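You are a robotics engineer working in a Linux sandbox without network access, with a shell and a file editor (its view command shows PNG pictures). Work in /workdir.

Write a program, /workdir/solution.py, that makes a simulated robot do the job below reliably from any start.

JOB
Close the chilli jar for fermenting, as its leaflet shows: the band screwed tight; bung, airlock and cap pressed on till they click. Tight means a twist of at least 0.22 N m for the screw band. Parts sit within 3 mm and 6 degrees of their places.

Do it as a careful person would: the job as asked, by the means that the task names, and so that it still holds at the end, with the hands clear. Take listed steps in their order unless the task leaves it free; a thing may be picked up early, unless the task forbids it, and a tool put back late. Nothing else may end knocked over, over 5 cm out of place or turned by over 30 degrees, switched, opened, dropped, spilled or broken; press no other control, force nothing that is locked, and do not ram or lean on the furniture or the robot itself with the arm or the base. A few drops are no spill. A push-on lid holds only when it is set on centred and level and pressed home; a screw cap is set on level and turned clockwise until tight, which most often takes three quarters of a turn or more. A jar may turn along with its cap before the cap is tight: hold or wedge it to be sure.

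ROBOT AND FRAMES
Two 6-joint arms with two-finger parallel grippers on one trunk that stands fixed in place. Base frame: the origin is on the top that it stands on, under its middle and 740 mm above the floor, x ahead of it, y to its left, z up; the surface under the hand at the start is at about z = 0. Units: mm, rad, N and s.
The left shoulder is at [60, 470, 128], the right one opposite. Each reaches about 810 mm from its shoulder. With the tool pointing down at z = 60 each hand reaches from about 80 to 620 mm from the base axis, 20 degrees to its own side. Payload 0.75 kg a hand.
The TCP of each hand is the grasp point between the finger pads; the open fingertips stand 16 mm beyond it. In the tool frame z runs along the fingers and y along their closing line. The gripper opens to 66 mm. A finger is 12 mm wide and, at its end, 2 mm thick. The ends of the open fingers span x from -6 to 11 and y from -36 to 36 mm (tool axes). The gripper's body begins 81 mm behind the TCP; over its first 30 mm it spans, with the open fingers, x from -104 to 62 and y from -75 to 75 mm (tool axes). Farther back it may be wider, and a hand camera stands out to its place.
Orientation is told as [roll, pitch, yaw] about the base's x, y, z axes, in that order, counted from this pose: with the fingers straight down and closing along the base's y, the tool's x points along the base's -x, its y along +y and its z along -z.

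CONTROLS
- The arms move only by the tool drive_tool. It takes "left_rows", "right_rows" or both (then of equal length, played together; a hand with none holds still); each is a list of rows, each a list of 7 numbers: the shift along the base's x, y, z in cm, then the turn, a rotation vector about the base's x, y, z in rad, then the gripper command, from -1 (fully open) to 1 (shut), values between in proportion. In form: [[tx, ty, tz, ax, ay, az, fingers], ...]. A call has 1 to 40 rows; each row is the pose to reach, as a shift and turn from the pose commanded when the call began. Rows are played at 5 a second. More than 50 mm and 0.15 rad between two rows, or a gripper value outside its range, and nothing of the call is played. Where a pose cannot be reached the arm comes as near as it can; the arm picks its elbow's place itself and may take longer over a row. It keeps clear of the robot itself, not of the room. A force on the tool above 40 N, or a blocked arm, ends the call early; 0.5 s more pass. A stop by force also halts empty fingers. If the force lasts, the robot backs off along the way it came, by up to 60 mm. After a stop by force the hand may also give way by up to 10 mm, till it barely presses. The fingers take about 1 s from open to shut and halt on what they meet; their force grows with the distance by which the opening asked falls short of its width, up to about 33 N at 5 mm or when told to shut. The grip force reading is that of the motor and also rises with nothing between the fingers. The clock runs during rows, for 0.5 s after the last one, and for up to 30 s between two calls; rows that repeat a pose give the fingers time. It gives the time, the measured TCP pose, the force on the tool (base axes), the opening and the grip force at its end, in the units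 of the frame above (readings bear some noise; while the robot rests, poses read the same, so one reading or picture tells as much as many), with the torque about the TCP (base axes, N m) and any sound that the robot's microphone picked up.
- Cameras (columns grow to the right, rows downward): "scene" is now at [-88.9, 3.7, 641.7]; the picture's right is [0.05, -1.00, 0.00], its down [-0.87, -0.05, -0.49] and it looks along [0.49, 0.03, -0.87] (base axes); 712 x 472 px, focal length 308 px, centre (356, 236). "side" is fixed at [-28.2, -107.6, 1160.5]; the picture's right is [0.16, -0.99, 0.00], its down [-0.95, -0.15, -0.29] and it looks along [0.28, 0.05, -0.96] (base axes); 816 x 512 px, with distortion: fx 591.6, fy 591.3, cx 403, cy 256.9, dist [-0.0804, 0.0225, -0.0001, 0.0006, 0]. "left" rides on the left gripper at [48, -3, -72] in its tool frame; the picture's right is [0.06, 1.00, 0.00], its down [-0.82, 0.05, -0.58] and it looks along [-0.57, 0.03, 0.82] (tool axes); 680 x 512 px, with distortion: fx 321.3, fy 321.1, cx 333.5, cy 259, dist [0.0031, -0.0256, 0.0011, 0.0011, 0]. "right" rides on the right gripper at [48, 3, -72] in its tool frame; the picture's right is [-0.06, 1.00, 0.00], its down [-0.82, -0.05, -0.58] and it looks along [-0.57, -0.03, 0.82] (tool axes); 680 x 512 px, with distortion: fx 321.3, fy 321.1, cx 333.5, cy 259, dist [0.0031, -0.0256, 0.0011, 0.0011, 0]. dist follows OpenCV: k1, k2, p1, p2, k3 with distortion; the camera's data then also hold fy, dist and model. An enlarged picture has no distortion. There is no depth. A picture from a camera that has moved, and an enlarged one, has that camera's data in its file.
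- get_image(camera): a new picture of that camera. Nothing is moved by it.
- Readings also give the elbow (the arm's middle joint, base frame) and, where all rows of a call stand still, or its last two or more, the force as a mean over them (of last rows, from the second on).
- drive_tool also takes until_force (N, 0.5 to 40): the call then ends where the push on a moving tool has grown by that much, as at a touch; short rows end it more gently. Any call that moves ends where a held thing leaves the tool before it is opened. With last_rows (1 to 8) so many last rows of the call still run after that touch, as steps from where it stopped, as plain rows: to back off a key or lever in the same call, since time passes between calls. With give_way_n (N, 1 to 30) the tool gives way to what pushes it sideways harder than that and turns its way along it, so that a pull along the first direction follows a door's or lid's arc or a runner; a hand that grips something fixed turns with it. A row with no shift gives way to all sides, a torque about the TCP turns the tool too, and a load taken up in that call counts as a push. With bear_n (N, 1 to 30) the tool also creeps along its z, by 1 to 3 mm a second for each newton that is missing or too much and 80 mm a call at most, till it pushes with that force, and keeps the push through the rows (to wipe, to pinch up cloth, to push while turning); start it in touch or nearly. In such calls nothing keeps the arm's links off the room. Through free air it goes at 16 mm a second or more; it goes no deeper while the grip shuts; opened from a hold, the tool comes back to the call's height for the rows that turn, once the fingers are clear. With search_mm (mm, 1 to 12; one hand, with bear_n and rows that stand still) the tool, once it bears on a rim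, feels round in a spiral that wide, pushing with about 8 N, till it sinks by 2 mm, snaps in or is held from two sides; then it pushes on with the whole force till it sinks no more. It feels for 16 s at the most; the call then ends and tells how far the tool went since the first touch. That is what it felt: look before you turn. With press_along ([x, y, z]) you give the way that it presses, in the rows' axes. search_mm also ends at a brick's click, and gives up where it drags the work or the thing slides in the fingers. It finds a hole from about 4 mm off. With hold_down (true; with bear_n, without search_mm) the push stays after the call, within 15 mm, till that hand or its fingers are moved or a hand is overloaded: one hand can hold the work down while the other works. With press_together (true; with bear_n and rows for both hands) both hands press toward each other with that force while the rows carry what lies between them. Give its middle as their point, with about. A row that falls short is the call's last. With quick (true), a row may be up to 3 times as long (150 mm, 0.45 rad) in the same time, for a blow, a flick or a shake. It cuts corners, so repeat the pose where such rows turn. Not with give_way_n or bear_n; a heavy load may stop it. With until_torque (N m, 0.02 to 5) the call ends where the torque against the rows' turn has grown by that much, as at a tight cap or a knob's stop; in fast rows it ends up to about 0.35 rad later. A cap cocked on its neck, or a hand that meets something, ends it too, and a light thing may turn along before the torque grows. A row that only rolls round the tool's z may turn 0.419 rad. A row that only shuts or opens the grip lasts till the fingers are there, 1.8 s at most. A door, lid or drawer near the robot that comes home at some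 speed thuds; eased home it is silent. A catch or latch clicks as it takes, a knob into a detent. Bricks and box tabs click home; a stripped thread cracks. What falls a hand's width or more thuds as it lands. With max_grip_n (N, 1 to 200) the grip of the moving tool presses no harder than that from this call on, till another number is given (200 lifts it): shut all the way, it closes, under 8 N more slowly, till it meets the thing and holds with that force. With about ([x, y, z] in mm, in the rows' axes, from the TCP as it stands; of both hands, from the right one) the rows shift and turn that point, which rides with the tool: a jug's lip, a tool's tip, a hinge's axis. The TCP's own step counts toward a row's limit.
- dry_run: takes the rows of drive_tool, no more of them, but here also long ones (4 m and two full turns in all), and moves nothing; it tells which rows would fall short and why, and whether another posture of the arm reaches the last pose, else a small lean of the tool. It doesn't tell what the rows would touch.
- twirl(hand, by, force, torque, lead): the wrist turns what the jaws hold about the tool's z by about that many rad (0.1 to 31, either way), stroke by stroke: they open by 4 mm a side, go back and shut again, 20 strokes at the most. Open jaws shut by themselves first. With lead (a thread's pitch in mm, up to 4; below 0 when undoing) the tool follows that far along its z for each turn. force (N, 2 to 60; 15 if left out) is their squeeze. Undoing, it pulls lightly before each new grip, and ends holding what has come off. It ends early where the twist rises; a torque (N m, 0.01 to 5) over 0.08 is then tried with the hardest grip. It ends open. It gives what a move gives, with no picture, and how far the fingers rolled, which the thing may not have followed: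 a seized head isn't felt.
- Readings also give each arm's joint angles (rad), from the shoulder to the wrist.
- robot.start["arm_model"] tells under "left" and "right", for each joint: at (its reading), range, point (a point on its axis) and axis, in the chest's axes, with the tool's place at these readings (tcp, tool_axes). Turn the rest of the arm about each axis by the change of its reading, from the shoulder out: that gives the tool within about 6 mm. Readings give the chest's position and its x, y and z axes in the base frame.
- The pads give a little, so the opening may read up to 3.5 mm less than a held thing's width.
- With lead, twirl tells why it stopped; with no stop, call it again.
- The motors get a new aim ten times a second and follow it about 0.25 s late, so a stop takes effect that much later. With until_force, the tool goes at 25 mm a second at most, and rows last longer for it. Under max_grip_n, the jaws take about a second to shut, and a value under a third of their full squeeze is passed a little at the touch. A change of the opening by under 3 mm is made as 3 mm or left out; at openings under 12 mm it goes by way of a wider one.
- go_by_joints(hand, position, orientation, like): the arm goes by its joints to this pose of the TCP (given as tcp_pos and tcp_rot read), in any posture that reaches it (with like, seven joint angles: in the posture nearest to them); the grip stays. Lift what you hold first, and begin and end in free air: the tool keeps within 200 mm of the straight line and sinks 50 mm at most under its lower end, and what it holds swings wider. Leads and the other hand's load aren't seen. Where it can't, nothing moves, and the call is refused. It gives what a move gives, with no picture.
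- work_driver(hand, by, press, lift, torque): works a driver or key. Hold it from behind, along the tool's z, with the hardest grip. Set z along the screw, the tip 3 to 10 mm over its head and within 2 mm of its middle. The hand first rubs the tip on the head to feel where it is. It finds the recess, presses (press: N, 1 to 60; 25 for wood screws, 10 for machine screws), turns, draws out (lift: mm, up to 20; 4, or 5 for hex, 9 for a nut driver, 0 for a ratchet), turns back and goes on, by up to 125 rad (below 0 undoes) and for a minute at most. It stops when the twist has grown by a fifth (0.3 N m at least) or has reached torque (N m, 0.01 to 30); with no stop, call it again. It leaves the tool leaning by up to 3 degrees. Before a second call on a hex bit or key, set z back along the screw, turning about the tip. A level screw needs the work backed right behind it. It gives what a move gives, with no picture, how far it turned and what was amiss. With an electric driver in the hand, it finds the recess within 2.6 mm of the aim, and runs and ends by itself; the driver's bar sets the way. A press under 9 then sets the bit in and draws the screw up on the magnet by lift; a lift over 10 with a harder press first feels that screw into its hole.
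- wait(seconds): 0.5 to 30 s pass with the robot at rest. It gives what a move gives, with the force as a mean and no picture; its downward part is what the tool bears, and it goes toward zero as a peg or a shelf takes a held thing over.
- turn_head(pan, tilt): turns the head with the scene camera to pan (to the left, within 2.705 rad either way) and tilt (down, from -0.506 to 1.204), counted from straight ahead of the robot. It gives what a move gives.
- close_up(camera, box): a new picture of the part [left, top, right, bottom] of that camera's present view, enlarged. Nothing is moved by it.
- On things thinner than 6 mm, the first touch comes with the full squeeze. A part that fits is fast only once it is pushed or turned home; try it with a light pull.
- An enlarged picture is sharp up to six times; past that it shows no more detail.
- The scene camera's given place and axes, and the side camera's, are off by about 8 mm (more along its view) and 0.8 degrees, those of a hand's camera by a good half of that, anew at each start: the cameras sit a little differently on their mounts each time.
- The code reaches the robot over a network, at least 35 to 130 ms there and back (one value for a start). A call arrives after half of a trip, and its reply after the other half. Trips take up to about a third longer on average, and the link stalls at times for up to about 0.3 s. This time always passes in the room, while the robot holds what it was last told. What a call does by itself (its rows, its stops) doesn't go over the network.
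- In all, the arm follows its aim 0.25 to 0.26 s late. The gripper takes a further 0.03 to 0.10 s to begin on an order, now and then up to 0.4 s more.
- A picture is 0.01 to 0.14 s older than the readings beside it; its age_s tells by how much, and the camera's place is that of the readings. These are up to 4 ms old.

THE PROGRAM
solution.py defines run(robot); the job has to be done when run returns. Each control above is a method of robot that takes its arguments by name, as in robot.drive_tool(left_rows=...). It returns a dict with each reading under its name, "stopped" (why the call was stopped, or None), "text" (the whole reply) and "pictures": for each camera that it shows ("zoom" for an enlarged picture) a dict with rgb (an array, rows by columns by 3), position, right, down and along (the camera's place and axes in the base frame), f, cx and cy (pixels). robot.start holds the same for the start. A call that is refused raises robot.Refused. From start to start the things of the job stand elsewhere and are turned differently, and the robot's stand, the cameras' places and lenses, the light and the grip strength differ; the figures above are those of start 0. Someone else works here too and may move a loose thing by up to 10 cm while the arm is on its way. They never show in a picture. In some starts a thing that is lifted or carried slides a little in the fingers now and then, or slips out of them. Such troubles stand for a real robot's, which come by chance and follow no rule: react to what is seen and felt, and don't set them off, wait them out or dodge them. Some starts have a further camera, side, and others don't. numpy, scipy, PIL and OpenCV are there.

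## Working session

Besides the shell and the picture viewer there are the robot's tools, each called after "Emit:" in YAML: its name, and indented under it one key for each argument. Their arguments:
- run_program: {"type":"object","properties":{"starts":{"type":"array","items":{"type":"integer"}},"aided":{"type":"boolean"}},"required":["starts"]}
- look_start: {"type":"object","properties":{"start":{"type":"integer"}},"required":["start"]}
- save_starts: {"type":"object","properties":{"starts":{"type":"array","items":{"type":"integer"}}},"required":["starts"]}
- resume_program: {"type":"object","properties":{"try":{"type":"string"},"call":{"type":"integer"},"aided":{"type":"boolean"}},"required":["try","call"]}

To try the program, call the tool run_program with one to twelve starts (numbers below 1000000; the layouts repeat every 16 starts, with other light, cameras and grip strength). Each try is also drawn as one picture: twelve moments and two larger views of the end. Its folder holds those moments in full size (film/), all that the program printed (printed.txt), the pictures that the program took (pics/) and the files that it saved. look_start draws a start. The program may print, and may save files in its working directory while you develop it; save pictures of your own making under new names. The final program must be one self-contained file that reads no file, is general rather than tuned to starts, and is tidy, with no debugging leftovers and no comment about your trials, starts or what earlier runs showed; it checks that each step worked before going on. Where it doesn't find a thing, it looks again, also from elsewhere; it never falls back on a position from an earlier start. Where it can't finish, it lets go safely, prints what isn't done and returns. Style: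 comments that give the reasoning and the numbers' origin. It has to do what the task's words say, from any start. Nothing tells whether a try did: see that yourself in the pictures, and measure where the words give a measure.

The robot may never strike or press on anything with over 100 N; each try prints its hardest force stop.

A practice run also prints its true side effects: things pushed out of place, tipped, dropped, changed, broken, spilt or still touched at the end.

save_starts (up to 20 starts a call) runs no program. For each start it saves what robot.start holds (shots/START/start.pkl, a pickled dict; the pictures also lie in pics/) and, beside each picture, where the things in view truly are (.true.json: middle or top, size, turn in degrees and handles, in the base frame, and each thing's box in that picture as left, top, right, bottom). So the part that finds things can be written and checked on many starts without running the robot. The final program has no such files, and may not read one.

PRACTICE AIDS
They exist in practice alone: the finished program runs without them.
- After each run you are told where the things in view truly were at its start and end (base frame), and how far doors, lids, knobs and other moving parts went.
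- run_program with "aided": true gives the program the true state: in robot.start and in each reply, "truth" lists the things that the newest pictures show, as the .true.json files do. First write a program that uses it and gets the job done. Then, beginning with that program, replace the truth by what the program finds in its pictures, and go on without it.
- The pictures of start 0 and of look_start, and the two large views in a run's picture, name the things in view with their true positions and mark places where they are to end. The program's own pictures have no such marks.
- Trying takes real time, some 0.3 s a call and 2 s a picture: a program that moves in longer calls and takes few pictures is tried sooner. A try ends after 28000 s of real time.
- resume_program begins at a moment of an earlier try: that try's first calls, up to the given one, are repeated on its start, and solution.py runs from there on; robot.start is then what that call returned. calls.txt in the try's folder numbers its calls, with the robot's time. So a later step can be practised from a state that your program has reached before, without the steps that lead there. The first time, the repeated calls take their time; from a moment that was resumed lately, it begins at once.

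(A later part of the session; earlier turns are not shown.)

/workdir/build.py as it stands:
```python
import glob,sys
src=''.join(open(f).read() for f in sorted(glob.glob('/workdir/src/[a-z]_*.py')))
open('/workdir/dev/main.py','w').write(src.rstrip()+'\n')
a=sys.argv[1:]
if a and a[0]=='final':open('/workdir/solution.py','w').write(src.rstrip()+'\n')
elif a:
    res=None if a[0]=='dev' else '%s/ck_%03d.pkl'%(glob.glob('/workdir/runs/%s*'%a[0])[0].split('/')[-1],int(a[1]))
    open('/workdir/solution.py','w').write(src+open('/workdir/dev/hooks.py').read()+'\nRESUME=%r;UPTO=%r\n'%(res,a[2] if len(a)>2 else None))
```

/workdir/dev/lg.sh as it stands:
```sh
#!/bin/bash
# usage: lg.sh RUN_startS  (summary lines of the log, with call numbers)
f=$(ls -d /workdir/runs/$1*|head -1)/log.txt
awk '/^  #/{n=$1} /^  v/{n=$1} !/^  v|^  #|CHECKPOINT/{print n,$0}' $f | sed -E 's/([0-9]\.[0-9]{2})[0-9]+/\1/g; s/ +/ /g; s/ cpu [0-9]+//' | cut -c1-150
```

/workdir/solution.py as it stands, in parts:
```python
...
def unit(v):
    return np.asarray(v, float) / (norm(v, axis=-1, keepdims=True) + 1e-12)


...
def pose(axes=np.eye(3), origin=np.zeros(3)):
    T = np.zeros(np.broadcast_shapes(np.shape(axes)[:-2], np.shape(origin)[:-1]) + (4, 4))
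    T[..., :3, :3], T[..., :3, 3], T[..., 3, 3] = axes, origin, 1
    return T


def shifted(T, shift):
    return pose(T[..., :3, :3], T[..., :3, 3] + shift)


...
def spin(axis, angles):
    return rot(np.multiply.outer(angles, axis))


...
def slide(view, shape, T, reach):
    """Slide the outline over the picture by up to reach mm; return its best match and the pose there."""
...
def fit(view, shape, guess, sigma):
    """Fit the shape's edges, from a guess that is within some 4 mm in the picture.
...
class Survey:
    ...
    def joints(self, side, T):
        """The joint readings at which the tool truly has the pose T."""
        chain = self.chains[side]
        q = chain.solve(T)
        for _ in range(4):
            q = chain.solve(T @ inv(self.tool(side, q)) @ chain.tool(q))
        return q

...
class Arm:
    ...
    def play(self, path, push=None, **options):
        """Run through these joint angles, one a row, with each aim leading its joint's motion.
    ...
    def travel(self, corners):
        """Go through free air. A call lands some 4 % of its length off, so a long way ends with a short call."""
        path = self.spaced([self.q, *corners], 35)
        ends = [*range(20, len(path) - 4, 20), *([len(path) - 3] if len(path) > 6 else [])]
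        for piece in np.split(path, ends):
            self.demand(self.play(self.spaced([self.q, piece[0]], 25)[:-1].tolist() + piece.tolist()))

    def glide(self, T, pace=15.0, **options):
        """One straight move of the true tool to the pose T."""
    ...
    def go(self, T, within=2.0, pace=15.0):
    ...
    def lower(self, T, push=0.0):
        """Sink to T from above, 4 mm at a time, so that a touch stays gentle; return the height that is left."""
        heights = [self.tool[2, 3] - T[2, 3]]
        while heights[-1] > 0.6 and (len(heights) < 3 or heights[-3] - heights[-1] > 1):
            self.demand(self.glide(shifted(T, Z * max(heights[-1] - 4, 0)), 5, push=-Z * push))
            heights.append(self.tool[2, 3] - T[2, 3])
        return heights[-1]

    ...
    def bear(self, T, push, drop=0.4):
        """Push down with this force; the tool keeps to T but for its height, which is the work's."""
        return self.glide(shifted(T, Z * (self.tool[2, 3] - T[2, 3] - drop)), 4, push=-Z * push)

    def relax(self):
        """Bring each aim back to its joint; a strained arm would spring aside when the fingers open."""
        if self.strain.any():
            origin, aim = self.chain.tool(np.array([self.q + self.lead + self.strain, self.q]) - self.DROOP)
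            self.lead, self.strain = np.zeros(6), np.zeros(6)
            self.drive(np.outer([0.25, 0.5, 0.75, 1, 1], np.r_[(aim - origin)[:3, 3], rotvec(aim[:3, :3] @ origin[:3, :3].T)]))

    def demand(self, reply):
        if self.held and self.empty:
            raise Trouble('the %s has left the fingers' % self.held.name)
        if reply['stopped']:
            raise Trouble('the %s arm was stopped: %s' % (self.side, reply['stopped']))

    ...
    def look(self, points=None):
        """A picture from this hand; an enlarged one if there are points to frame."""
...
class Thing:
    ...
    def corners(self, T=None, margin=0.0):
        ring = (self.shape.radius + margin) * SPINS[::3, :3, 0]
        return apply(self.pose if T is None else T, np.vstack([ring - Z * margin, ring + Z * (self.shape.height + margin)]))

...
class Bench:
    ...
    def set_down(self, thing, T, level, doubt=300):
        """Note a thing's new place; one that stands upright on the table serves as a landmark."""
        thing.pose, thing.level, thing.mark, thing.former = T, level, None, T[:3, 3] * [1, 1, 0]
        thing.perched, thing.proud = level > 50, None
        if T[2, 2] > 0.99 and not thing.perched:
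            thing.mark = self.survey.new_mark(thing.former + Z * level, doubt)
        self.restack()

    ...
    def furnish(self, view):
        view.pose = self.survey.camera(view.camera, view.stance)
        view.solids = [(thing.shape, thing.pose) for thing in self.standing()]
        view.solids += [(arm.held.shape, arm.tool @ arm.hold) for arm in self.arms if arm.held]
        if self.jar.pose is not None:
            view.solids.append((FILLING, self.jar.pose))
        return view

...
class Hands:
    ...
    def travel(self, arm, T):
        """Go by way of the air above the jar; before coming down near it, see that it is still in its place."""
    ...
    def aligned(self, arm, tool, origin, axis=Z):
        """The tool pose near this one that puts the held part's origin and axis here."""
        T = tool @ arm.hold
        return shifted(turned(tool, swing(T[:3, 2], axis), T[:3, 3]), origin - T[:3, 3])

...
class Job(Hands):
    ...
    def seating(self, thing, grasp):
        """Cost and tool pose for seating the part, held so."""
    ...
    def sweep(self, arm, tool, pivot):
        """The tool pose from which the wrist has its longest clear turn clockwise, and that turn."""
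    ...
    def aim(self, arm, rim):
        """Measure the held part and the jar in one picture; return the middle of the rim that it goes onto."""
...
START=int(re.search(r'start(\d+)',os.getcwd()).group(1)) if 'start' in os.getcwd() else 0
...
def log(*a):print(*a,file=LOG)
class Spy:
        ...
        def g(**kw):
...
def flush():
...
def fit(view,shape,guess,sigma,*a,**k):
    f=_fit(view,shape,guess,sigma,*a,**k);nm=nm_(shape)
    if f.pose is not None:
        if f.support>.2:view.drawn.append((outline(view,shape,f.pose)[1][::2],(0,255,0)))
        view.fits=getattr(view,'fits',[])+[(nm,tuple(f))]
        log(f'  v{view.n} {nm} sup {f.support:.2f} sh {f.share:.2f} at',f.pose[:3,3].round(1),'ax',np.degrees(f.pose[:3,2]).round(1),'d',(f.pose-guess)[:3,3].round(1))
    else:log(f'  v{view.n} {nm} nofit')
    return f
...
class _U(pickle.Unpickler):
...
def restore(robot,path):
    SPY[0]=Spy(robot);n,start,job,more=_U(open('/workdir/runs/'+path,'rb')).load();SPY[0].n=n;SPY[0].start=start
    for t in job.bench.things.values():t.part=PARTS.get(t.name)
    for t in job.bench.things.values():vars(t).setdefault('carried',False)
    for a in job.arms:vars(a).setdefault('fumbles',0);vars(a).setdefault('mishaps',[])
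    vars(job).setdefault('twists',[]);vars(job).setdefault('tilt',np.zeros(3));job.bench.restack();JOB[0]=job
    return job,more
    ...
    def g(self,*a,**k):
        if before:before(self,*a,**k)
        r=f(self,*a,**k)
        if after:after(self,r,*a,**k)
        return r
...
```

```bash
cd /workdir; for r in 047_start95 047_start99 041_start80 041_start79; do echo == $r; awk '/^SETON/{on=($2=="band")} on&&/^CHECK /{on=0} on' runs/$r/log.txt | grep -v "CHECKP\|cap sup\|bung sup\|float sup\|airlock sup\|like" | sed -E 's/ +/ /g; s/ w [0-9.]+ [0-9.]+//' | head -34 | cut -c1-140 | sed -n '4,34p'; done
```

```text
== 047_start95
 #233 t398 l n5 [-25.05 -20.66 1.14] p [207.9, 180.3, 178.8] F [-1.7, 6.6, -3.6] T [-0.1, -0.04, -0.06]
 v234 band sup 0.61 sh 0.88 at [204.9 186.7 157.3] ax [-0.1 0.3 57.3] d [ 0.2 -0.3 0.6]
HOLD band True d [ 0.9 0.8 -0.2] tilt 0.1 w 58.0
 v234 jar sup 0.56 sh 0.61 at [210.1 169.4 1.4] ax [-1.3 0.2 57.3] d [ 3.7 -0.5 -0.1]
AIM [207.8 169.4 113. ] mark [209.5 168.8 0. ]
 #235 t400 l n4 [ 1.41 -14.94 -30.76] p [210.4, 162.2, 152.5] F [0.6, 0.4, 3.4] T [0.11, -0.01, -0.08]
 #236 t401 l n2 [2.46 4.95 5.69] p [210.4, 165.1, 152.5] F [3.0, -7.9, 0.8] T [0.08, 0.01, 0.09]
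 v237 band sup 0.60 sh 0.88 at [208.3 171.4 130.7] ax [ 0.1 -0.1 57.3] d [ 0.1 -0.3 0.1]
HOLD band True d [ 0.3 0. -0.1] tilt 0.1 w 58.0
 v237 jar sup 0.41 sh 0.68 at [210.4 168.5 1.2] ax [-1.3 0.6 57.3] d [ 2.6 -0.9 0.4]
AIM [208. 169.7 113.1] mark [209.5 168.8 0. ]
 #238 t403 l n2 [ -1.94 -1.86 -16.76] p [211.1, 164.3, 142.1] F [-0.3, -0.1, 2.9] T [0.13, -0.05, 0.08]
 #239 t404 l n2 [-0.3 1.22 5.24] p [210.5, 165.4, 141.0] F [3.9, -6.9, 1.4] T [0.1, 0.02, 0.12]
 #240 t405 l n2 [ 1.77 0.1 -9.26] p [210.8, 165.2, 136.9] F [-0.8, 0.3, 2.4] T [0.0, -0.05, 0.03]
 #241 t407 l n6 [-0.11 -0.12 -3.99] p [210.6, 165.2, 132.7] F [-1.0, -0.5, 2.0] T [0.06, 0.01, 0.03]
 #242 t409 l n6 [ 0.04 -0.01 -4.2 ] p [210.6, 165.0, 129.4] F [2.1, -3.6, 7.1] T [0.01, 0.19, -0.02]
 #243 t411 l n6 [ 0. -0.02 -3.32] p [210.8, 164.6, 129.0] F [0.0, -0.6, 11.4] T [0.03, 0.3, -0.08]
 #244 t413 l n6 [-0.22 -0.11 -0.45] p [211.1, 164.2, 129.1] F [-0.4, 0.0, 10.1] T [0.02, 0.2, -0.14]
LOWER [ 0.3 -1. 11.5]
 #245 t416 l n16 [ 0.42 -0.71 1.3 ] p [211.1, 165.6, 124.7] F [-0.7, 0.4, 0.7] T [-0.07, 0.03, 0.12]
 #246 t420 l n16 [-1.85 -2.32 -4.86] p [211.7, 164.6, 123.1] F [-0.5, 2.2, 6.4] T [0.06, -0.06, 0.1]
 #247 t424 l n16 [-2.87 1.66 -3.02] p [210.5, 164.4, 122.2] F [3.2, -1.8, 9.8] T [0.13, 0.06, 0.12]
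 #248 t428 l n16 [-0.29 1.75 -0.92] p [209.5, 165.1, 121.3] F [1.4, -0.4, 9.7] T [-0.04, -0.04, 0.18]
 #249 t432 l n16 [ 2.74 1.67 -0.88] p [210.1, 166.6, 120.6] F [2.1, -3.2, 10.1] T [0.15, -0.08, 0.13]
 #250 t434 l n5 [ 1.8 -2.37 9.06] p [210.1, 166.6, 120.7] F [2.1, -4.9, -0.1] T [0.15, 0.0, 0.08]
 #251 t435 l n2 [0. 0. 0.] p [210.2, 166.4, 120.7] F [3.6, -5.7, -0.7] T [0.07, 0.06, -0.07]
 #252 t436 l n4 [ 0.12 -0.48 45.36] p [209.5, 167.5, 161.0] F [-0.7, -0.2, -4.8] T [-0.08, -0.11, 0.0]
STEP band t 436.2 cpu 76
 #253 t441 l n22 [ 0.93 -1.77 0.32] p [210.4, 165.7, 166.2] F [-1.9, 2.4, -2.2] T [0.05, 0.08, -0.09]
 #254 t446 l n22 [ 0.84 -1.62 -1.83] p [211.1, 164.5, 165.7] F [-2.1, 5.4, -3.1] T [-0.09, 0.03, -0.08]
 #255 t451 l n19 [ 1.11 -0.08 6.74] p [211.6, 163.5, 170.1] F [-1.9, 3.9, -4.0] T [-0.09, -0.1, -0.11]
== 047_start99
 v254 band sup 0.60 sh 0.87 at [145. 29. 155.9] ax [-0.2 -0.1 57.3] d [-0.1 -0.5 0.5]
HOLD band True d [ 0.4 -0.6 -0.5] tilt 0.1 w 58.3
 v254 jar sup 0.45 sh 0.74 at [142.6 12. 0.2] ax [-1.4 -0.7 57.3] d [3. 1.7 1.5]
AIM [139.8 10.7 112.1] mark [141.5 12. -0. ]
 #255 t432 l n4 [ -5.31 -20.99 -26.24] p [141.0, 16.0, 150.4] F [-1.1, 10.6, -2.7] T [0.07, -0.07, -0.12]
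 v256 band sup 0.56 sh 0.87 at [139.1 9.7 130.8] ax [ 0.2 0.4 57.3] d [ 0. -0.1 -0.1]
HOLD band True d [ 0. -0. 0.] tilt 0.0 w 58.3
 v256 jar sup 0.40 sh 0.61 at [141.1 11.1 -0. ] ax [-0.7 0.1 57.3] d [1.2 0.1 0.6]
AIM [139.9 11.2 112. ] mark [141.5 12. -0. ]
 #257 t434 l n2 [ 0.53 3.55 -16.2 ] p [140.8, 15.1, 138.5] F [0.8, -1.4, 2.5] T [0.07, 0.02, 0.07]
 #258 t435 l n2 [0.39 2.7 8.02] p [140.6, 17.9, 138.2] F [0.9, -5.5, -0.3] T [-0.12, 0.05, -0.14]
 #259 t436 l n2 [ 1.96 -2.17 0.5 ] p [138.8, 15.0, 137.9] F [1.4, -11.8, 0.8] T [0.07, -0.08, 0.06]
 #260 t437 l n2 [2.85 2.59 0.77] p [140.5, 17.1, 138.1] F [0.8, -10.2, 0.1] T [-0.05, 0.04, 0.1]
 #261 t438 l n2 [ 1.03 -3.48 3.01] p [142.6, 16.9, 140.1] F [-1.0, 1.8, -4.4] T [-0.12, 0.01, 0.08]
 #262 t439 l n2 [ -5.04 0.04 -14.43] p [143.0, 15.9, 136.1] F [1.9, -2.3, 2.6] T [0.06, 0.04, -0.12]
 #263 t440 l n2 [-1.54 -2.03 3.03] p [140.5, 16.7, 135.8] F [-0.8, 8.8, -1.8] T [-0.07, -0.01, -0.15]
 #264 t441 l n6 [ 1.52 2.65 -8.43] p [140.5, 16.6, 132.0] F [-0.1, 0.0, 1.7] T [0.05, 0.02, -0.1]
 #265 t443 l n6 [ 1.66 0.31 -3.81] p [140.6, 16.7, 129.3] F [-0.3, -1.6, 4.2] T [0.16, 0.03, -0.08]
 #266 t445 l n6 [ 0.59 0.12 -2.69] p [140.8, 16.6, 126.4] F [0.0, -6.4, 7.5] T [0.18, -0.03, 0.03]
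 #267 t447 l n6 [ 0.39 0.08 -2.91] p [140.9, 16.4, 126.2] F [-0.6, 2.1, 7.6] T [0.16, -0.07, -0.01]
 #268 t449 l n6 [-0. 0. -0.19] p [141.2, 16.1, 126.0] F [-0.1, -1.2, 8.9] T [0.12, -0.1, 0.02]
LOWER [ 0.2 -0.5 11.3]
 #269 t452 l n16 [-0.35 2.86 -3.84] p [144.3, 20.0, 119.2] F [0.3, 0.4, 3.3] T [-0.2, -0.2, 0.15]
 #270 t456 l n16 [-2.74 -4.56 -4.36] p [144.6, 17.6, 117.8] F [-1.2, 9.0, 5.8] T [0.15, -0.13, 0.19]
 #271 t460 l n16 [-0.96 1.6 -3.95] p [142.8, 17.1, 117.0] F [0.4, 1.6, 9.7] T [0.0, -0.25, 0.16]
 #272 t464 l n16 [-0.68 0.07 2.82] p [142.3, 18.1, 116.4] F [2.0, -3.8, 8.6] T [0.26, -0.08, 0.2]
 #273 t468 l n16 [0.12 0.77 0.97] p [142.7, 19.0, 115.2] F [2.2, -2.7, 6.7] T [0.04, -0.16, 0.16]
 #274 t469 l n5 [ 4.95 -0.23 7.44] p [142.6, 19.0, 115.2] F [0.6, -2.9, -1.6] T [-0.04, -0.04, -0.14]
 #275 t470 l n2 [0. 0. 0.] p [142.6, 19.2, 115.3] F [0.2, -2.8, 0.0] T [-0.11, -0.03, -0.11]
 #276 t472 l n4 [-0.21 -0.28 46.17] p [142.5, 17.1, 152.4] F [0.3, -2.6, -3.9] T [-0.11, -0.01, -0.13]
STEP band t 471.9 cpu 59
== 041_start80
 #184 t291 l n6 [-24.28 -18.16 2.33] p [241.8, 158.7, 180.1] F [-2.4, 7.1, -3.8] T [-0.06, 0.03, -0.07]
 v185 band sup 0.58 sh 0.88 at [240.7 164.3 158.3] ax [ 0.1 -0.4 57.3] d [-0.1 -0.2 0.1]
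HOLD band True d [-0.8 0.6 -0.7] tilt 0.4 w 58.6
 v185 jar sup 0.39 sh 0.68 at [241.3 148.4 2. ] ax [-0.1 -0.9 57.3] d [1.5 1.6 1.2]
AIM [241.3 146.5 113.2] mark [242.5 146.8 0.1]
 #186 t293 l n4 [ -0.92 -16.35 -31.42] p [242.0, 139.1, 154.4] F [0.3, -0.8, 3.0] T [0.05, 0.08, -0.11]
 #187 t294 l n2 [ 4.14 3.89 -1.28] p [243.9, 140.8, 152.9] F [-0.3, -1.5, 3.0] T [-0.04, -0.09, 0.05]
 v188 band sup 0.55 sh 0.88 at [243.4 146.5 131.1] ax [-0. 0. 57.3] d [ 0.1 -0.2 0.1]
HOLD band True d [ 0.1 -0.1 -0.1] tilt 0.1 w 58.6
 v188 jar sup 0.38 sh 0.58 at [241. 146.6 1.8] ax [ 0.1 0.1 57.3] d [ 0.1 -1.1 0.8]
AIM [241. 146.9 113.6] mark [242.5 146.8 0.1]
 #189 t296 l n2 [ -4.56 -1.22 -12.13] p [242.6, 142.6, 140.5] F [1.7, -1.3, 2.5] T [0.08, 0.05, -0.11]
 #190 t296 l n2 [ 1.96 -3.95 6.29] p [241.8, 141.8, 141.3] F [-2.2, 7.6, -3.9] T [-0.13, 0.02, -0.08]
 #191 t298 l n2 [4.24 0.55 6.62] p [242.4, 140.7, 142.3] F [-1.6, 1.2, -4.4] T [0.03, 0.03, 0.08]
 #192 t298 l n2 [-1.23 4.01 -4.25] p [243.1, 140.9, 142.4] F [1.9, -5.7, -0.7] T [0.01, 0.01, -0.1]
 #193 t300 l n2 [ 0.05 0.08 -10.5 ] p [244.0, 140.5, 139.1] F [0.5, -1.3, 3.7] T [0.1, -0.02, -0.02]
 #194 t300 l n2 [-3.47 -0.22 5.64] p [243.4, 142.3, 137.2] F [5.4, -8.1, 0.5] T [0.09, 0.02, -0.02]
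 #195 t301 l n2 [ 1.05 -4.06 -0.51] p [242.5, 142.4, 137.9] F [-3.4, 7.2, -3.3] T [-0.12, -0.01, 0.08]
 #196 t302 l n2 [ 3.13 -0.35 0.48] p [243.3, 141.2, 139.2] F [-3.4, 7.3, -2.7] T [-0.03, -0.05, -0.09]
 #197 t304 l n6 [-2.6 3.36 -8.5 ] p [242.8, 140.7, 136.0] F [1.0, -0.9, 3.2] T [0.09, 0.03, -0.11]
 #198 t306 l n6 [ 0.61 0.29 -3.19] p [242.9, 140.3, 133.7] F [0.3, -2.0, 5.4] T [0.14, 0.08, -0.04]
 #199 t308 l n6 [ 0.15 0.05 -2.29] p [243.7, 140.6, 130.5] F [0.8, -2.0, 3.1] T [0.02, 0.09, 0.14]
 #200 t310 l n6 [ 0.17 0.05 -3.22] p [244.0, 140.5, 129.8] F [1.3, -1.5, 9.6] T [0.08, 0.28, -0.04]
 #201 t311 l n6 [-0.63 -0.34 0.16] p [244.0, 140.4, 129.7] F [0.9, -1.0, 9.6] T [0.13, 0.25, 0.01]
LOWER [ 1.1 -0.9 11.4]
 #202 t316 l n19 [-1.67 1.24 5.55] p [243.4, 141.3, 129.7] F [4.0, -6.2, 4.7] T [0.08, 0.13, 0.04]
NESTLE 1.5 [ 0.4 0. 11.4]
 #203 t317 l n6 [ 0.24 -1.98 -0.1 ] p [243.4, 141.3, 129.7] F [2.2, -3.3, 4.1] T [0.05, 0.22, 0.06]
 #204 t319 l n6 [-0.32 -0.26 -6.43] p [243.4, 141.0, 129.7] F [-2.2, 4.7, 8.0] T [-0.04, 0.2, 0.05]
LOWER [ 0.5 -0.3 11.4]
 #205 t324 l n19 [-1.43 0.72 6.52] p [243.4, 140.8, 129.6] F [4.4, -4.1, 2.3] T [-0.07, 0.02, -0.04]
== 041_start79
 #274 t424 l n6 [-27.2 -21.17 1.61] p [208.1, 172.5, 178.8] F [-3.2, 6.6, -3.5] T [-0.09, -0.06, -0.08]
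 v275 band sup 0.55 sh 0.88 at [206.2 179.9 156. ] ax [-0.1 0.2 57.3] d [-0.3 0.5 -1.1]
HOLD band True d [-0.9 -0.3 0.9] tilt 0.2 w 58.0
 v275 jar sup 0.49 sh 0.63 at [211. 165.3 0.7] ax [ 0.1 -0.1 57.3] d [-0.3 -0.6 -0.4]
AIM [211.1 164.8 112.5] mark [210.9 164.8 0. ]
 #276 t426 l n3 [ 3.96 -13.93 -29.91] p [212.6, 156.4, 155.2] F [1.2, -0.7, 2.9] T [0.11, -0.04, -0.11]
 v277 band sup 0.52 sh 0.87 at [210.8 163.3 132.5] ax [-0.1 0.3 57.3] d [-0.1 -0.2 0.1]
HOLD band True d [ 0.1 0. -0.1] tilt 0.1 w 58.0
 v277 jar sup 0.35 sh 0.58 at [211.3 164.9 0.6] ax [-0.2 0.2 57.3] d [ 0.4 -0.8 -0.1]
AIM [211. 165.2 112.5] mark [210.9 164.7 0. ]
 #278 t427 l n2 [ 3.07 2.98 -14.47] p [212.8, 157.5, 140.0] F [0.1, -0.5, 3.1] T [0.11, 0.07, 0.1]
 #279 t428 l n2 [-1.57 -4.65 12.74] p [212.2, 157.5, 142.4] F [0.5, 1.7, -3.8] T [-0.09, -0.02, -0.08]
 #280 t429 l n2 [ 1.44 3.14 -4.53] p [213.3, 155.7, 142.2] F [2.5, -7.2, 0.9] T [0.12, -0.05, 0.07]
 #281 t430 l n2 [-2.41 -0.41 1.6 ] p [213.6, 156.9, 142.1] F [2.9, -6.3, -1.3] T [-0.14, 0.02, -0.06]
 #282 t431 l n2 [ -0.83 0.01 -11.35] p [213.0, 157.5, 138.1] F [-0.1, -0.5, 3.4] T [0.12, -0.01, -0.07]
 #283 t433 l n6 [-0.15 -0.76 -4. ] p [212.6, 157.2, 134.2] F [0.8, 1.6, 3.2] T [0.13, 0.03, -0.08]
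 #284 t435 l n6 [ 0.01 -0.02 -3.9 ] p [213.0, 156.3, 130.7] F [0.6, 0.0, 4.5] T [0.13, 0.01, -0.08]
 #285 t436 l n6 [ 0.01 -0.02 -3.52] p [213.1, 155.9, 130.4] F [0.5, 0.7, 8.9] T [0.22, -0.04, -0.06]
 #286 t438 l n6 [ 0.47 0.22 -0.33] p [213.1, 155.8, 130.3] F [0.4, -0.2, 8.9] T [0.23, -0.02, 0.01]
LOWER [ 0.3 -1. 12. ]
 #287 t443 l n19 [-0.51 1.89 6.11] p [213.7, 157.2, 129.6] F [4.9, -5.6, 2.9] T [0.03, -0.05, -0.04]
NESTLE 1.5 [ 0.9 0.4 11.3]
 #288 t444 l n6 [-0.25 -2.19 -1.06] p [213.7, 157.1, 129.6] F [3.2, -4.2, 5.2] T [0.23, -0.08, 0.11]
 #289 t446 l n6 [-0.32 -0.22 -5.84] p [213.9, 156.9, 129.3] F [1.5, -0.4, 9.2] T [0.3, 0.08, -0.02]
LOWER [ 1.1 0.1 10.9]
 #290 t451 l n19 [-0.45 1.73 5.9 ] p [214.2, 157.0, 129.1] F [5.8, -6.8, 2.8] T [0.07, -0.02, -0.07]
NESTLE 2.5 [ 1.3 0.2 10.8]
 #291 t452 l n6 [ 0.57 -1.61 -0.42] p [214.1, 157.0, 129.1] F [2.9, -4.2, 5.6] T [0.21, 0.01, 0.03]
 #292 t454 l n6 [-0.19 -0.15 -5.98] p [214.1, 156.7, 128.7] F [-0.5, 1.9, 9.1] T [0.1, -0.17, 0.11]
LOWER [ 1.3 -0.1 10.3]
TROUBLE the band has met the rim
```

```bash
cd /workdir; grep -n "STEP band\|CHECKPOINT" runs/041_start80/log.txt | grep -B1 "STEP band" | head -6; cat > dev/xb.py <<'E'

CK={100:'047_start100/ck_218.pkl',80:'041_start80/ck_181.pkl'}
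def hover(arm,T,height,radius):
    turns=np.linspace(0,4*np.pi,19)[1:]
    around=spin(Z,turns)[...,0]*radius*np.minimum(np.minimum(turns,turns[-1]-turns)/2,1)[:,None]
    arm.glide(shifted(T,Z*height),5,push=Z*0);log('X hover',(arm.tool-T)[:3,3])
    arm.demand(arm.play(arm.survey.joints(arm.side,shifted(T,around+Z*height)),Z*0));log('X hovered',(arm.tool-T)[:3,3])
def run(robot):
  try:
    job,_=restore(robot,CK[START]);arm=next(a for a in job.arms if a.held);thing=arm.held;part=thing.part;b=job.bench
    cost,tool=job.seating(thing,arm.grasp)
    tool,stroke=job.sweep(arm,tool,b.jar.pose[:3,3])
    aside=-unit(tool[:3,0]*[1,1,0])*18
    job.travel(arm,job.aligned(arm,tool,b.jar.pose[:3,3]+Z*(part.rim+45)+aside))
    rim=b.jar.pose[:3,3]+Z*part.rim
    for k in range(12):
        ang=k*np.radians(135);off=(1.3+0.1*(k%4)*2)*np.r_[np.cos(ang),np.sin(ang),0]
        for height in (18,7):
            rim=job.aim(arm,rim);arm.go(job.aligned(arm,tool,rim+Z*height),height/9)
        arm.go(job.aligned(arm,tool,rim+off+Z*3),0.8)
        goal=job.aligned(arm,tool,rim+off-Z*(part.rim-part.seat))
        left=arm.lower(shifted(goal,Z*6.5))+6.5
        log('X k',k,'off',off,'at',(arm.tool-goal)[:3,3]+off,'left %.1f'%left,arm.force,arm.torque)
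        if left>8.5:
            arm.bear(goal,10);log('X bear',(arm.tool-goal)[:3,3]+off,arm.force,arm.torque,'side',np.cross(arm.force[2]*Z,arm.torque)/arm.force[2]**2*1000)
            view=arm.look(thing.corners(arm.tool@arm.hold,4));b.furnish(view)
            f=fit(view,thing.shape,arm.tool@arm.hold,[2]*3+[0.08]*2)
            ins=b.things['insert'];g=fit(view,ins.shape,slide(view,ins.shape,pose(origin=rim-Z*8),4)[1],[2,2,0.5,0.01,0.01])
            if f.pose is not None and g.pose is not None:log('X seen band-insert',(f.pose-g.pose)[:3,3],'tilt',np.degrees(f.pose[:2,2]))
            arm.relax();left=arm.tool[2,3]-goal[2,3]
            hover(arm,goal,left+2,2)
            left=arm.lower(shifted(goal,Z*6.5))+6.5
            log('X after',(arm.tool-goal)[:3,3]+off,'left %.1f'%left,arm.force,arm.torque)
        arm.relax();b.set_down(b.jar,b.jar.pose,0,doubt=2)
        arm.go(shifted(arm.tool,Z*22),5,6)
        arm.go(job.aligned(arm,tool,rim+Z*40+aside),4)
  except Exception:traceback.print_exc();log(traceback.format_exc())
  flush()
E
python3 build.py 047_start100 218; cat dev/xb.py >> solution.py; ls runs/041_start80/ck_1[6-9]*
```

```text
1481:CHECKPOINT 166 call 166
1482:STEP band t 264.4 cpu 50
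1507:CHECKPOINT 181 call 181
1508:STEP band t 283.2 cpu 51
1552:CHECKPOINT 209 call 209
1553:STEP band t 330.1 cpu 52
runs/041_start80/ck_163.pkl
runs/041_start80/ck_166.pkl
runs/041_start80/ck_181.pkl
```

Emit:
resume_program:
  try: "047_start100"
  call: 218

```text
start 100: the program ran to its end; ended at 635 s after 237 calls; force stops 0; side effects: fj band is still touched; picture: runs/048_start100/film.png
truly, at the start (base frame, mm): chilli jar middle [148.0, 17.0, 53.0], turned -108.0 degrees; stoneware weight middle [295.0, 137.0, 11.0], turned 50.0 degrees; rubber seal middle [176.0, 263.0, 18.0], turned 58.0 degrees; lid insert middle [405.0, 222.0, 9.0], turned 106.0 degrees; airlock float middle [278.0, 201.0, 18.0], turned -147.0 degrees; screw band middle [330.0, 337.0, 10.0], turned -142.0 degrees; rubber bung middle [176.0, 95.0, 9.0], turned -81.0 degrees; airlock middle [275.0, -110.0, 16.0], turned 75.0 degrees; airlock cap middle [242.0, 30.0, 7.0], turned -127.0 degrees; oak stave middle [377.0, -425.0, 49.0], turned 180.0 degrees; oak stave middle [377.0, -387.0, 49.0], turned 180.0 degrees; oak stave middle [423.0, -425.0, 49.0], turned 180.0 degrees; oak stave middle [377.0, -349.0, 49.0], turned 180.0 degrees; oak stave middle [423.0, -387.0, 49.0], turned 180.0 degrees; top hoop middle [255.0, -470.0, 7.0], turned 90.0 degrees; oak stave middle [423.0, -349.0, 49.0], turned 180.0 degrees
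truly, at the end (base frame, mm): chilli jar middle [136.0, 30.0, 53.0], turned -110.0 degrees; stoneware weight middle [134.0, 26.0, 91.0], turned 108.0 degrees; rubber seal middle [137.0, 29.0, 106.0], turned 61.0 degrees; lid insert middle [136.0, 29.0, 113.0], turned 92.0 degrees; airlock float middle [278.0, 201.0, 18.0], turned -147.0 degrees; screw band middle [139.0, 42.0, 162.0], turned -27.0 degrees; rubber bung middle [176.0, 95.0, 9.0], turned -81.0 degrees; airlock middle [275.0, -110.0, 16.0], turned 75.0 degrees; airlock cap middle [242.0, 30.0, 7.0], turned -127.0 degrees; seal rest middle [176.0, 264.0, 8.0], turned 58.0 degrees; oak stave middle [377.0, -425.0, 49.0], turned 180.0 degrees; airlock holder middle [370.0, -15.0, 13.0], turned -90.0 degrees; oak stave middle [377.0, -387.0, 49.0], turned 180.0 degrees; oak stave middle [423.0, -425.0, 49.0], turned 180.0 degrees; oak stave middle [377.0, -349.0, 49.0], turned 180.0 degrees; oak stave middle [423.0, -387.0, 49.0], turned 180.0 degrees
```

Emit:
resume_program:
  try: "041_start80"
  call: 181

```text
start 80: the program ran to its end; ended at 368 s after 61 calls; force stops 0; side effects: fj band is still touched; picture: runs/049_start80/film.png
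truly, at the start (base frame, mm): chilli jar middle [244.0, 145.0, 53.0], turned 110.0 degrees; stoneware weight middle [338.0, 231.0, 11.0], turned -140.0 degrees; rubber seal middle [140.0, 297.0, 18.0], turned 55.0 degrees; lid insert middle [382.0, 151.0, 9.0], turned -54.0 degrees; airlock float middle [292.0, -2.0, 18.0], turned -159.0 degrees; screw band middle [383.0, 362.0, 10.0], turned -52.0 degrees; rubber bung middle [447.0, -39.0, 9.0], turned 165.0 degrees; airlock middle [201.0, -90.0, 16.0], turned -40.0 degrees; airlock cap middle [203.0, 41.0, 7.0], turned -119.0 degrees; oak stave middle [377.0, -425.0, 49.0], turned 180.0 degrees; oak stave middle [377.0, -387.0, 49.0], turned 180.0 degrees; oak stave middle [423.0, -425.0, 49.0], turned 180.0 degrees; oak stave middle [377.0, -349.0, 49.0], turned 180.0 degrees; oak stave middle [423.0, -387.0, 49.0], turned 180.0 degrees; top hoop middle [255.0, -470.0, 7.0], turned 90.0 degrees; oak stave middle [423.0, -349.0, 49.0], turned 180.0 degrees
truly, at the end (base frame, mm): chilli jar middle [239.0, 152.0, 53.0], turned 109.0 degrees; stoneware weight middle [240.0, 151.0, 91.0], turned 129.0 degrees; rubber seal middle [239.0, 152.0, 106.0], turned 51.0 degrees; lid insert middle [239.0, 151.0, 113.0], turned -98.0 degrees; airlock float middle [292.0, -2.0, 18.0], turned -159.0 degrees; screw band middle [237.0, 163.0, 163.0], turned 67.0 degrees; rubber bung middle [447.0, -39.0, 9.0], turned 165.0 degrees; airlock middle [201.0, -90.0, 16.0], turned -40.0 degrees; airlock cap middle [203.0, 41.0, 7.0], turned -119.0 degrees; seal rest middle [140.0, 298.0, 8.0], turned 55.0 degrees; airlock holder middle [370.0, -15.0, 13.0], turned -90.0 degrees; oak stave middle [377.0, -425.0, 49.0], turned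 180.0 degrees; oak stave middle [377.0, -387.0, 49.0], turned 180.0 degrees; oak stave middle [423.0, -425.0, 49.0], turned 180.0 degrees; oak stave middle [377.0, -349.0, 49.0], turned 180.0 degrees; oak stave middle [423.0, -387.0, 49.0], turned 180.0 degrees
Traceback (most recent call last):
  File "solution.py", line 2070, in run
    rim=job.aim(arm,rim);arm.go(job.aligned(arm,tool,rim+Z*height),height/9)
  File "solution.py", line 2010, in g
    r=f(self,*a,**k)
  File "solution.py", line 1716, in aim
    return apply(self.measure(view, jar), Z[None] * thing.part.rim)[0]
                 ~~~~~~~~~~~~^^^^^^^^^^^
  File "solution.py", line 1452, in measure
    raise Trouble('the %s is not where it was' % thing.name)
<run_path>.Trouble: the jar is not where it was
```

```bash
cd /workdir; for r in 048_start100 049_start80; do echo == $r; grep -a "^X\|^AIM\|^HOLD" runs/$r/log.txt | sed -E 's/ +/ /g' | cut -c1-150; done
```

```text
== 048_start100
HOLD band True d [-0.4 -0.2 0.1] tilt 0.2 w 58.1
AIM [147. 13.9 112.3] mark [147.4 12.8 0.1]
HOLD band True d [-0. 0. 0.2] tilt 0.2 w 58.1
AIM [147.1 14.2 112.1] mark [147.7 13.3 0.1]
X k 0 off [1.3 0. 0. ] at [ 2.17 -0.23 9.07] left 9.1 [0.9 3.4 3.1] [ 0.04 -0.03 -0.07]
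X bear [2.2 2.32 3.73] [ 0.3 -1.1 7.1] [-0.19 -0.39 0.08] side [ 54.93 -26.76 0. ]
X seen band-insert [ 0.79 1.12 -3.94] tilt [-0.3 -0.18]
X hover [0.79 0.43 4.89]
X hovered [ 0.17 -0.25 6.72]
X after [ 1.47 -0.25 6.72] left 6.7 [ 2.1 -6.5 0.7] [ 0.07 0.03 -0.07]
HOLD band True d [ 0.2 -0.2 -0.4] tilt 0.9 w 58.1
AIM [146.9 13.2 110.9] mark [148.8 14.2 -0. ]
HOLD band True d [-0.1 -0. 0.3] tilt 0.2 w 58.1
AIM [146.9 13.7 110.3] mark [149.2 14.1 -0.1]
X k 1 off [-1.06 1.06 0. ] at [0.94 0.78 7.82] left 7.8 [ 1.4 -1.3 1.8] [ 0.03 -0.09 0.04]
HOLD band True d [ 0.1 -0.1 -0.2] tilt 0.2 w 58.1
AIM [147. 13.6 111.3] mark [147.2 13.4 -0. ]
HOLD band True d [-0.1 0. 0.3] tilt 0.3 w 58.1
AIM [147.1 14. 110.9] mark [147.2 13.6 -0.1]
X k 2 off [-0. -1.7 0. ] at [ 1.14 -0.94 6.83] left 6.8 [1.7 0.2 7. ] [-0.13 0.14 -0.07]
HOLD band True d [-0.6 -0.2 -0.5] tilt 4.1 w 58.1
AIM [146.7 14. 111.4] mark [147.5 13.5 -0. ]
HOLD band True d [-0. 0.1 0.2] tilt 0.3 w 58.1
AIM [147. 14. 111.2] mark [147.6 13.7 -0. ]
X k 3 off [1.34 1.34 0. ] at [ 1.4 1.88 14.14] left 14.1 [-0.4 1.5 2.3] [ 0. -0.02 -0.04]
X bear [ 1.33 3.74 10.56] [ 1.2 -1.3 5. ] [-0.25 -0.02 0.03] side [ 4. -50. 0.]
X seen band-insert [-0.05 1.08 1.49] tilt [0.01 1.02]
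X hover [-0.25 -0.66 14.44]
X hovered [ 0.25 -1.05 15.58]
X after [ 1.72 0.36 11.67] left 11.7 [0.3 1.3 3.1] [0.1 0. 0.05]
HOLD band True d [ 0.2 -0.1 -0.2] tilt 0.4 w 57.7
AIM [147.4 13.9 110.9] mark [146.5 15.3 -0. ]
HOLD band True d [-0. 0.1 0.1] tilt 0.2 w 57.7
AIM [147.8 14.9 110. ] mark [146.6 14.7 -0.1]
X k 4 off [-1.3 0. 0. ] at [-0.68 0.12 7.55] left 7.6 [0.56 0.72 1.72] [0.04 0.01 0.07]
HOLD band True d [-0.1 -0.1 -0.2] tilt 0.8 w 57.7
AIM [145.2 14.5 111.2] mark [146.8 14.4 -0. ]
HOLD band True d [-0. 0. 0.1] tilt 0.2 w 57.7
AIM [145.7 14.6 110.6] mark [147. 14.3 -0.1]
X k 5 off [ 1.06 -1.06 0. ] at [ 1.44 -1.3 7.27] left 7.3 [-0.4 5.1 0.2] [ 0.07 -0.02 -0.09]
HOLD band True d [-0.9 -0.1 -0.7] tilt 4.6 w 57.7
AIM [145.1 13.3 111.3] mark [146.6 13.9 -0. ]
HOLD band True d [-0.2 0. 0.2] tilt 0.6 w 57.7
AIM [144.9 13.3 110.7] mark [146.3 13.4 -0.1]
X k 6 off [0. 1.7 0. ] at [1.04 1.32 5.89] left 5.9 [ 0.3 -0.8 2.9] [ 0.19 -0.28 0. ]
HOLD band True d [-0.1 -0. -0.1] tilt 0.3 w 57.7
AIM [143.2 16.3 110.9] mark [143.7 17.9 -0. ]
HOLD band True d [-0. -0. 0.] tilt 0.2 w 57.7
AIM [143.4 16.4 111.4] mark [143.9 16. -0. ]
X k 7 off [-1.34 -1.34 0. ] at [ 0.33 -2.34 14.09] left 14.1 [1.4 0. 6. ] [0.18 0.01 0.07]
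X bear [0.62 0.68 7. ] [ 1.5 -1.1 6.1] [-0.25 0.07 -0.08] side [-11.48 -40.98 0. ]
X seen band-insert [-0.48 1.39 -1.38] tilt [-0.57 -5.52]
X hover [1.8 1.42 6.45]
X hovered [1.9 0.36 9.61]
X after [ 0.05 -1.1 7.91] left 7.9 [-0.01 2.99 3.97] [ 0.02 -0.02 0.05]
HOLD band True d [-0.1 0.1 -1.5] tilt 3.3 w 57.7
AIM [142.8 15.5 111. ] mark [142.3 17.5 -0. ]
HOLD band True d [-0.5 -0.2 0.7] tilt 1.1 w 57.7
AIM [143.2 16. 110.3] mark [142.3 17.5 -0. ]
X k 8 off [ 1.3 -0. 0. ] at [1. 0.76 6.68] left 6.7 [ 0.7 -2.8 5.1] [ 0.06 -0.16 0.07]
HOLD band True d [ 0.1 -0. 0. ] tilt 0.9 w 57.7
AIM [141.7 19.1 111.1] mark [141.5 20.9 -0. ]
HOLD band True d [-0.4 0. 0.2] tilt 1.1 w 57.7
AIM [142. 19.4 110.2] mark [141.5 20.9 -0. ]
X k 9 off [-1.06 1.06 0. ] at [-0.08 1.67 6.54] left 6.5 [ 1.5 -1.9 2.8] [ 0.2 0.01 -0.08]
HOLD band True d [ 0.3 -0. -0.2] tilt 0.8 w 57.7
AIM [141.1 23. 111.1] mark [141.7 24.5 -0. ]
HOLD band True d [-0. -0. 0.] tilt 0.2 w 57.7
AIM [141.4 23.4 110.4] mark [141.7 24.5 -0. ]
X k 10 off [-0. -1.7 0. ] at [ 0.94 -1.29 7.57] left 7.6 [0.4 2.86 4.41] [-0.1 -0.05 0.02]
HOLD band True d [-1.1 0. -0.9] tilt 4.4 w 57.7
AIM [140.4 22.7 111.4] mark [141.8 22.3 -0. ]
HOLD band True d [-0.1 -0. 0.1] tilt 0.6 w 57.7
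AIM [140.7 22.7 110.9] mark [141.8 22.3 -0. ]
X k 11 off [1.34 1.34 0. ] at [1.72 1.25 5.46] left 5.5 [ 0.1 -2. 6.7] [ 0.25 -0.08 -0.07]
== 049_start80
HOLD band True d [-0.7 0.6 -0.8] tilt 0.3 w 58.6
AIM [241.3 146.6 113.3] mark [242.3 146.6 0.1]
HOLD band True d [ 0. -0.1 -0.1] tilt 0.1 w 58.6
AIM [241. 147. 113.4] mark [242.3 146.6 0.1]
X k 0 off [1.3 0. 0. ] at [ 1.41 -0.87 15.58] left 15.6 [ 0.6 -0.8 10.4] [ 0.09 0.42 -0.01]
X bear [ 1.2 -0.48 14.81] [ 1.3 -0.6 10.6] [-0.27 0.22 0.03] side [-20.75 -25.47 0. ]
X seen band-insert [3.73 2.32 7.65] tilt [0.45 0.36]
X hover [-0.42 0.3 16.74]
X hovered [-0.8 -0.06 16.81]
X after [ 0.62 -1.28 14.6 ] left 14.6 [ 0.8 -1.2 11.5] [ 0.11 0.51 -0.1 ]
HOLD band True d [ 0.1 0.1 -0.3] tilt 0.6 w 58.6
AIM [240.9 144.1 111.7] mark [239.4 144.3 -0. ]
HOLD band True d [-0.1 0. 0. ] tilt 0.0 w 58.6
AIM [241.1 144.3 111.9] mark [239.4 144.3 -0. ]
X k 1 off [-1.06 1.06 0. ] at [-1.57 1.85 6.04] left 6.0 [-3.7 5.1 -2.4] [-0.17 -0.04 0.08]
HOLD band True d [0.1 0. 0. ] tilt 0.4 w 58.6
AIM [240.6 147.6 112. ] mark [241. 145. 0.]
HOLD band True d [ 0.1 0. -0.1] tilt 0.1 w 58.6
AIM [240.5 147. 112.2] mark [240.9 145.5 0. ]
X k 2 off [-0. -1.7 0. ] at [-1.75 -1.2 5.93] left 5.9 [-0.7 -0.5 1.7] [0.02 0.07 0.04]
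HOLD band True d [0.1 0. 0.1] tilt 0.6 w 58.6
```

```bash
cd /workdir; dev/lg.sh 047_start94 | awk '/STEP airlock/{on=1} /STEP float/{on=0} on' | cut -c1-120; grep -a -n "heard=thud" runs/047_start94/log.txt | cut -c1-200; echo; dev/lg.sh 047_start103 | awk '/STEP seal/{on=1} /STEP insert/{on=0} on' | cut -c1-120
```

```text
v320 STEP airlock t 526.9
v320 PICK airlock left cost 12.1 lean 100 at [434. 305. 16.] [ 0.66 -0.75 0. ] q [ 0.58 0.33 1.88 -0.37 0.71 3.01]
#337 LOWER [ 0.5 -1.2 0.1]
#339 STEP airlock t 558.3
#339 SETON airlock q [0.72 0.45 2.14 1.51 1.78 0.55]
v346 HOLD airlock True d [ 3.1 -1.2 -3. ] tilt 2.5 w 30.6
v346 AIM [177.6 111.3 130.8] mark [177.5 110.5 -0. ]
v348 HOLD airlock True d [ 0.2 -5.7 -11.7] tilt 3.6 w 30.6
v348 AIM [177.2 110.8 130.3] mark [177.5 110.5 -0. ]
#359 LOWER [ 0.2 -0. 1. ]
#362 STEP airlock t 597.1
v367 TROUBLE the airlock is not in its seat
#368 STEP airlock t 610.7
#368 FIND airlock [177.53 110.46 -0. ]
v381 FOUND airlock [ 32. 126. 16.] [-0.99 0.15 0. ] 0.0
v381 PICK airlock left cost 5.8 lean 50 at [ 32. 126. 16.] [-0.99 0.15 0. ] q [ 2.17 0.37 1.98 -0.75 1.22 2.36]
#400 LOWER [ 0.9 0.9 -0.7]
#402 STEP airlock t 671.2
#402 SETON airlock q [0.85 0.04 2. 0.87 1.27 1.21]
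v408 HOLD airlock True d [ 0.9 0.3 -1.1] tilt 0.3 w 30.4
v408 AIM [177.5 111.1 130.7] mark [178.1 111.3 -0. ]
v410 HOLD airlock True d [ 0. -0. 0.1] tilt 0.1 w 30.4
v410 AIM [177.7 111.4 130. ] mark [178.1 111.3 -0. ]
#423 LOWER [ 0.1 -0.4 1.5]
#426 STEP airlock t 708.7
v430 CHECK airlock [0.13 0.07 1.44] 0.19 1.45 0.38
#439 LOWER [ 0.6 -0.2 1.6]
#440 press 6 -0.06
#441 press 8 -0.13
#442 press 10 -0.22
#443 press 12 -0.24
#444 press 14 -0.96
#444 LEFT -0.37
#446 STEP airlock t 741.6
1420:  #361 t596 l n2 [0. 0. 0.]  p [148.6, 115.9, 146.2] F [-2.0, 1.4, -0.2] T [-0.05, -0.04, 0.08] w 40.7 0.0 heard: thud heard=thud

v127 STEP seal t 227.9
v127 PICK seal left cost 6.0 lean 0 at [277. 400. 16.] [0. 0. 1.] q [ 0.21 -0.17 2.48 -0.01 0.86 -0.06]
#142 LOWER [-1. 0.5 -1.7]
#144 STEP seal t 254.8
#144 PUTDOWN seal [208. 8. 0.] [0. 0. 1.]
v149 HOLD seal True d [-0.2 -0.2 -1.3] tilt 1.7 w 3.4
#160 LOWER [-0.4 -0.9 3.2]
#163 STEP seal t 283.9
#163 PICK seal right cost 3.2 lean 0 at [208. 8. 0.] [0. 0. 1.] q [-1.31 0.68 1.26 -0.03 1.19 -0.47]
#179 LOWER [ 0.4 -0.6 -0.9]
#182 STEP seal t 315.8
#182 SETON seal q [-1.18 0.24 1.61 -0.03 1.27 -0.08]
v185 HOLD seal True d [ 0.1 0.3 -2. ] tilt 0.4 w 3.1
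v185 AIM [240.1 -98.3 106. ] mark [239.9 -98. 0. ]
v188 HOLD seal True d [ 0. -0. 0.2] tilt 0.2 w 3.1
v188 AIM [240.1 -98. 106.5] mark [239.9 -98. 0. ]
#198 LOWER [-0. 0.4 3.1]
#199 NESTLE 1.5 [-0.1 1.2 3.1]
#201 LOWER [0.3 2.7 3.2]
#202 NESTLE 2.5 [-0.8 1.2 3.2]
#204 LOWER [-0.4 3.2 3.2]
#207 STEP seal t 355.6
v210 CHECK seal [0.65 3.12 1.96] 4.21 0 0.89
v210 TROUBLE the seal is not in its seat
#211 STEP seal t 360.7
#211 PICK seal right cost 1.4 lean 0 at [240. -94. 106.] [0.01 0.07 1. ] q [-1.18 0.24 1.61 -0.02 1.35 0.7 ]
#226 LOWER [ 0.4 -0.2 -0.3]
#228 STEP seal t 386.1
#228 SETON seal q [-1.17 0.28 1.56 -0.03 1.28 -0.59]
v231 HOLD seal True d [ 0.3 0.2 -2.3] tilt 6.0 w 3.4
v231 AIM [239.3 -97.3 106.3] mark [239.3 -97.5 -0. ]
v233 HOLD seal True d [-0.1 -0.1 0.2] tilt 0.3 w 3.4
v233 AIM [239.2 -97.4 106.2] mark [239.3 -97.5 -0.1]
#240 LOWER [ 0.1 -0.2 3.6]
#241 NESTLE 1.5 [ 0.3 -1.3 3.6]
#243 LOWER [-0.6 1.1 3.4]
#244 NESTLE 2.5 [-1.4 -0.6 3.2]
#246 LOWER [-0.7 -0.6 3.4]
#249 STEP seal t 422.9
v253 CHECK seal [-0. 0.13 -0.38] 1.50 0 0.88
```

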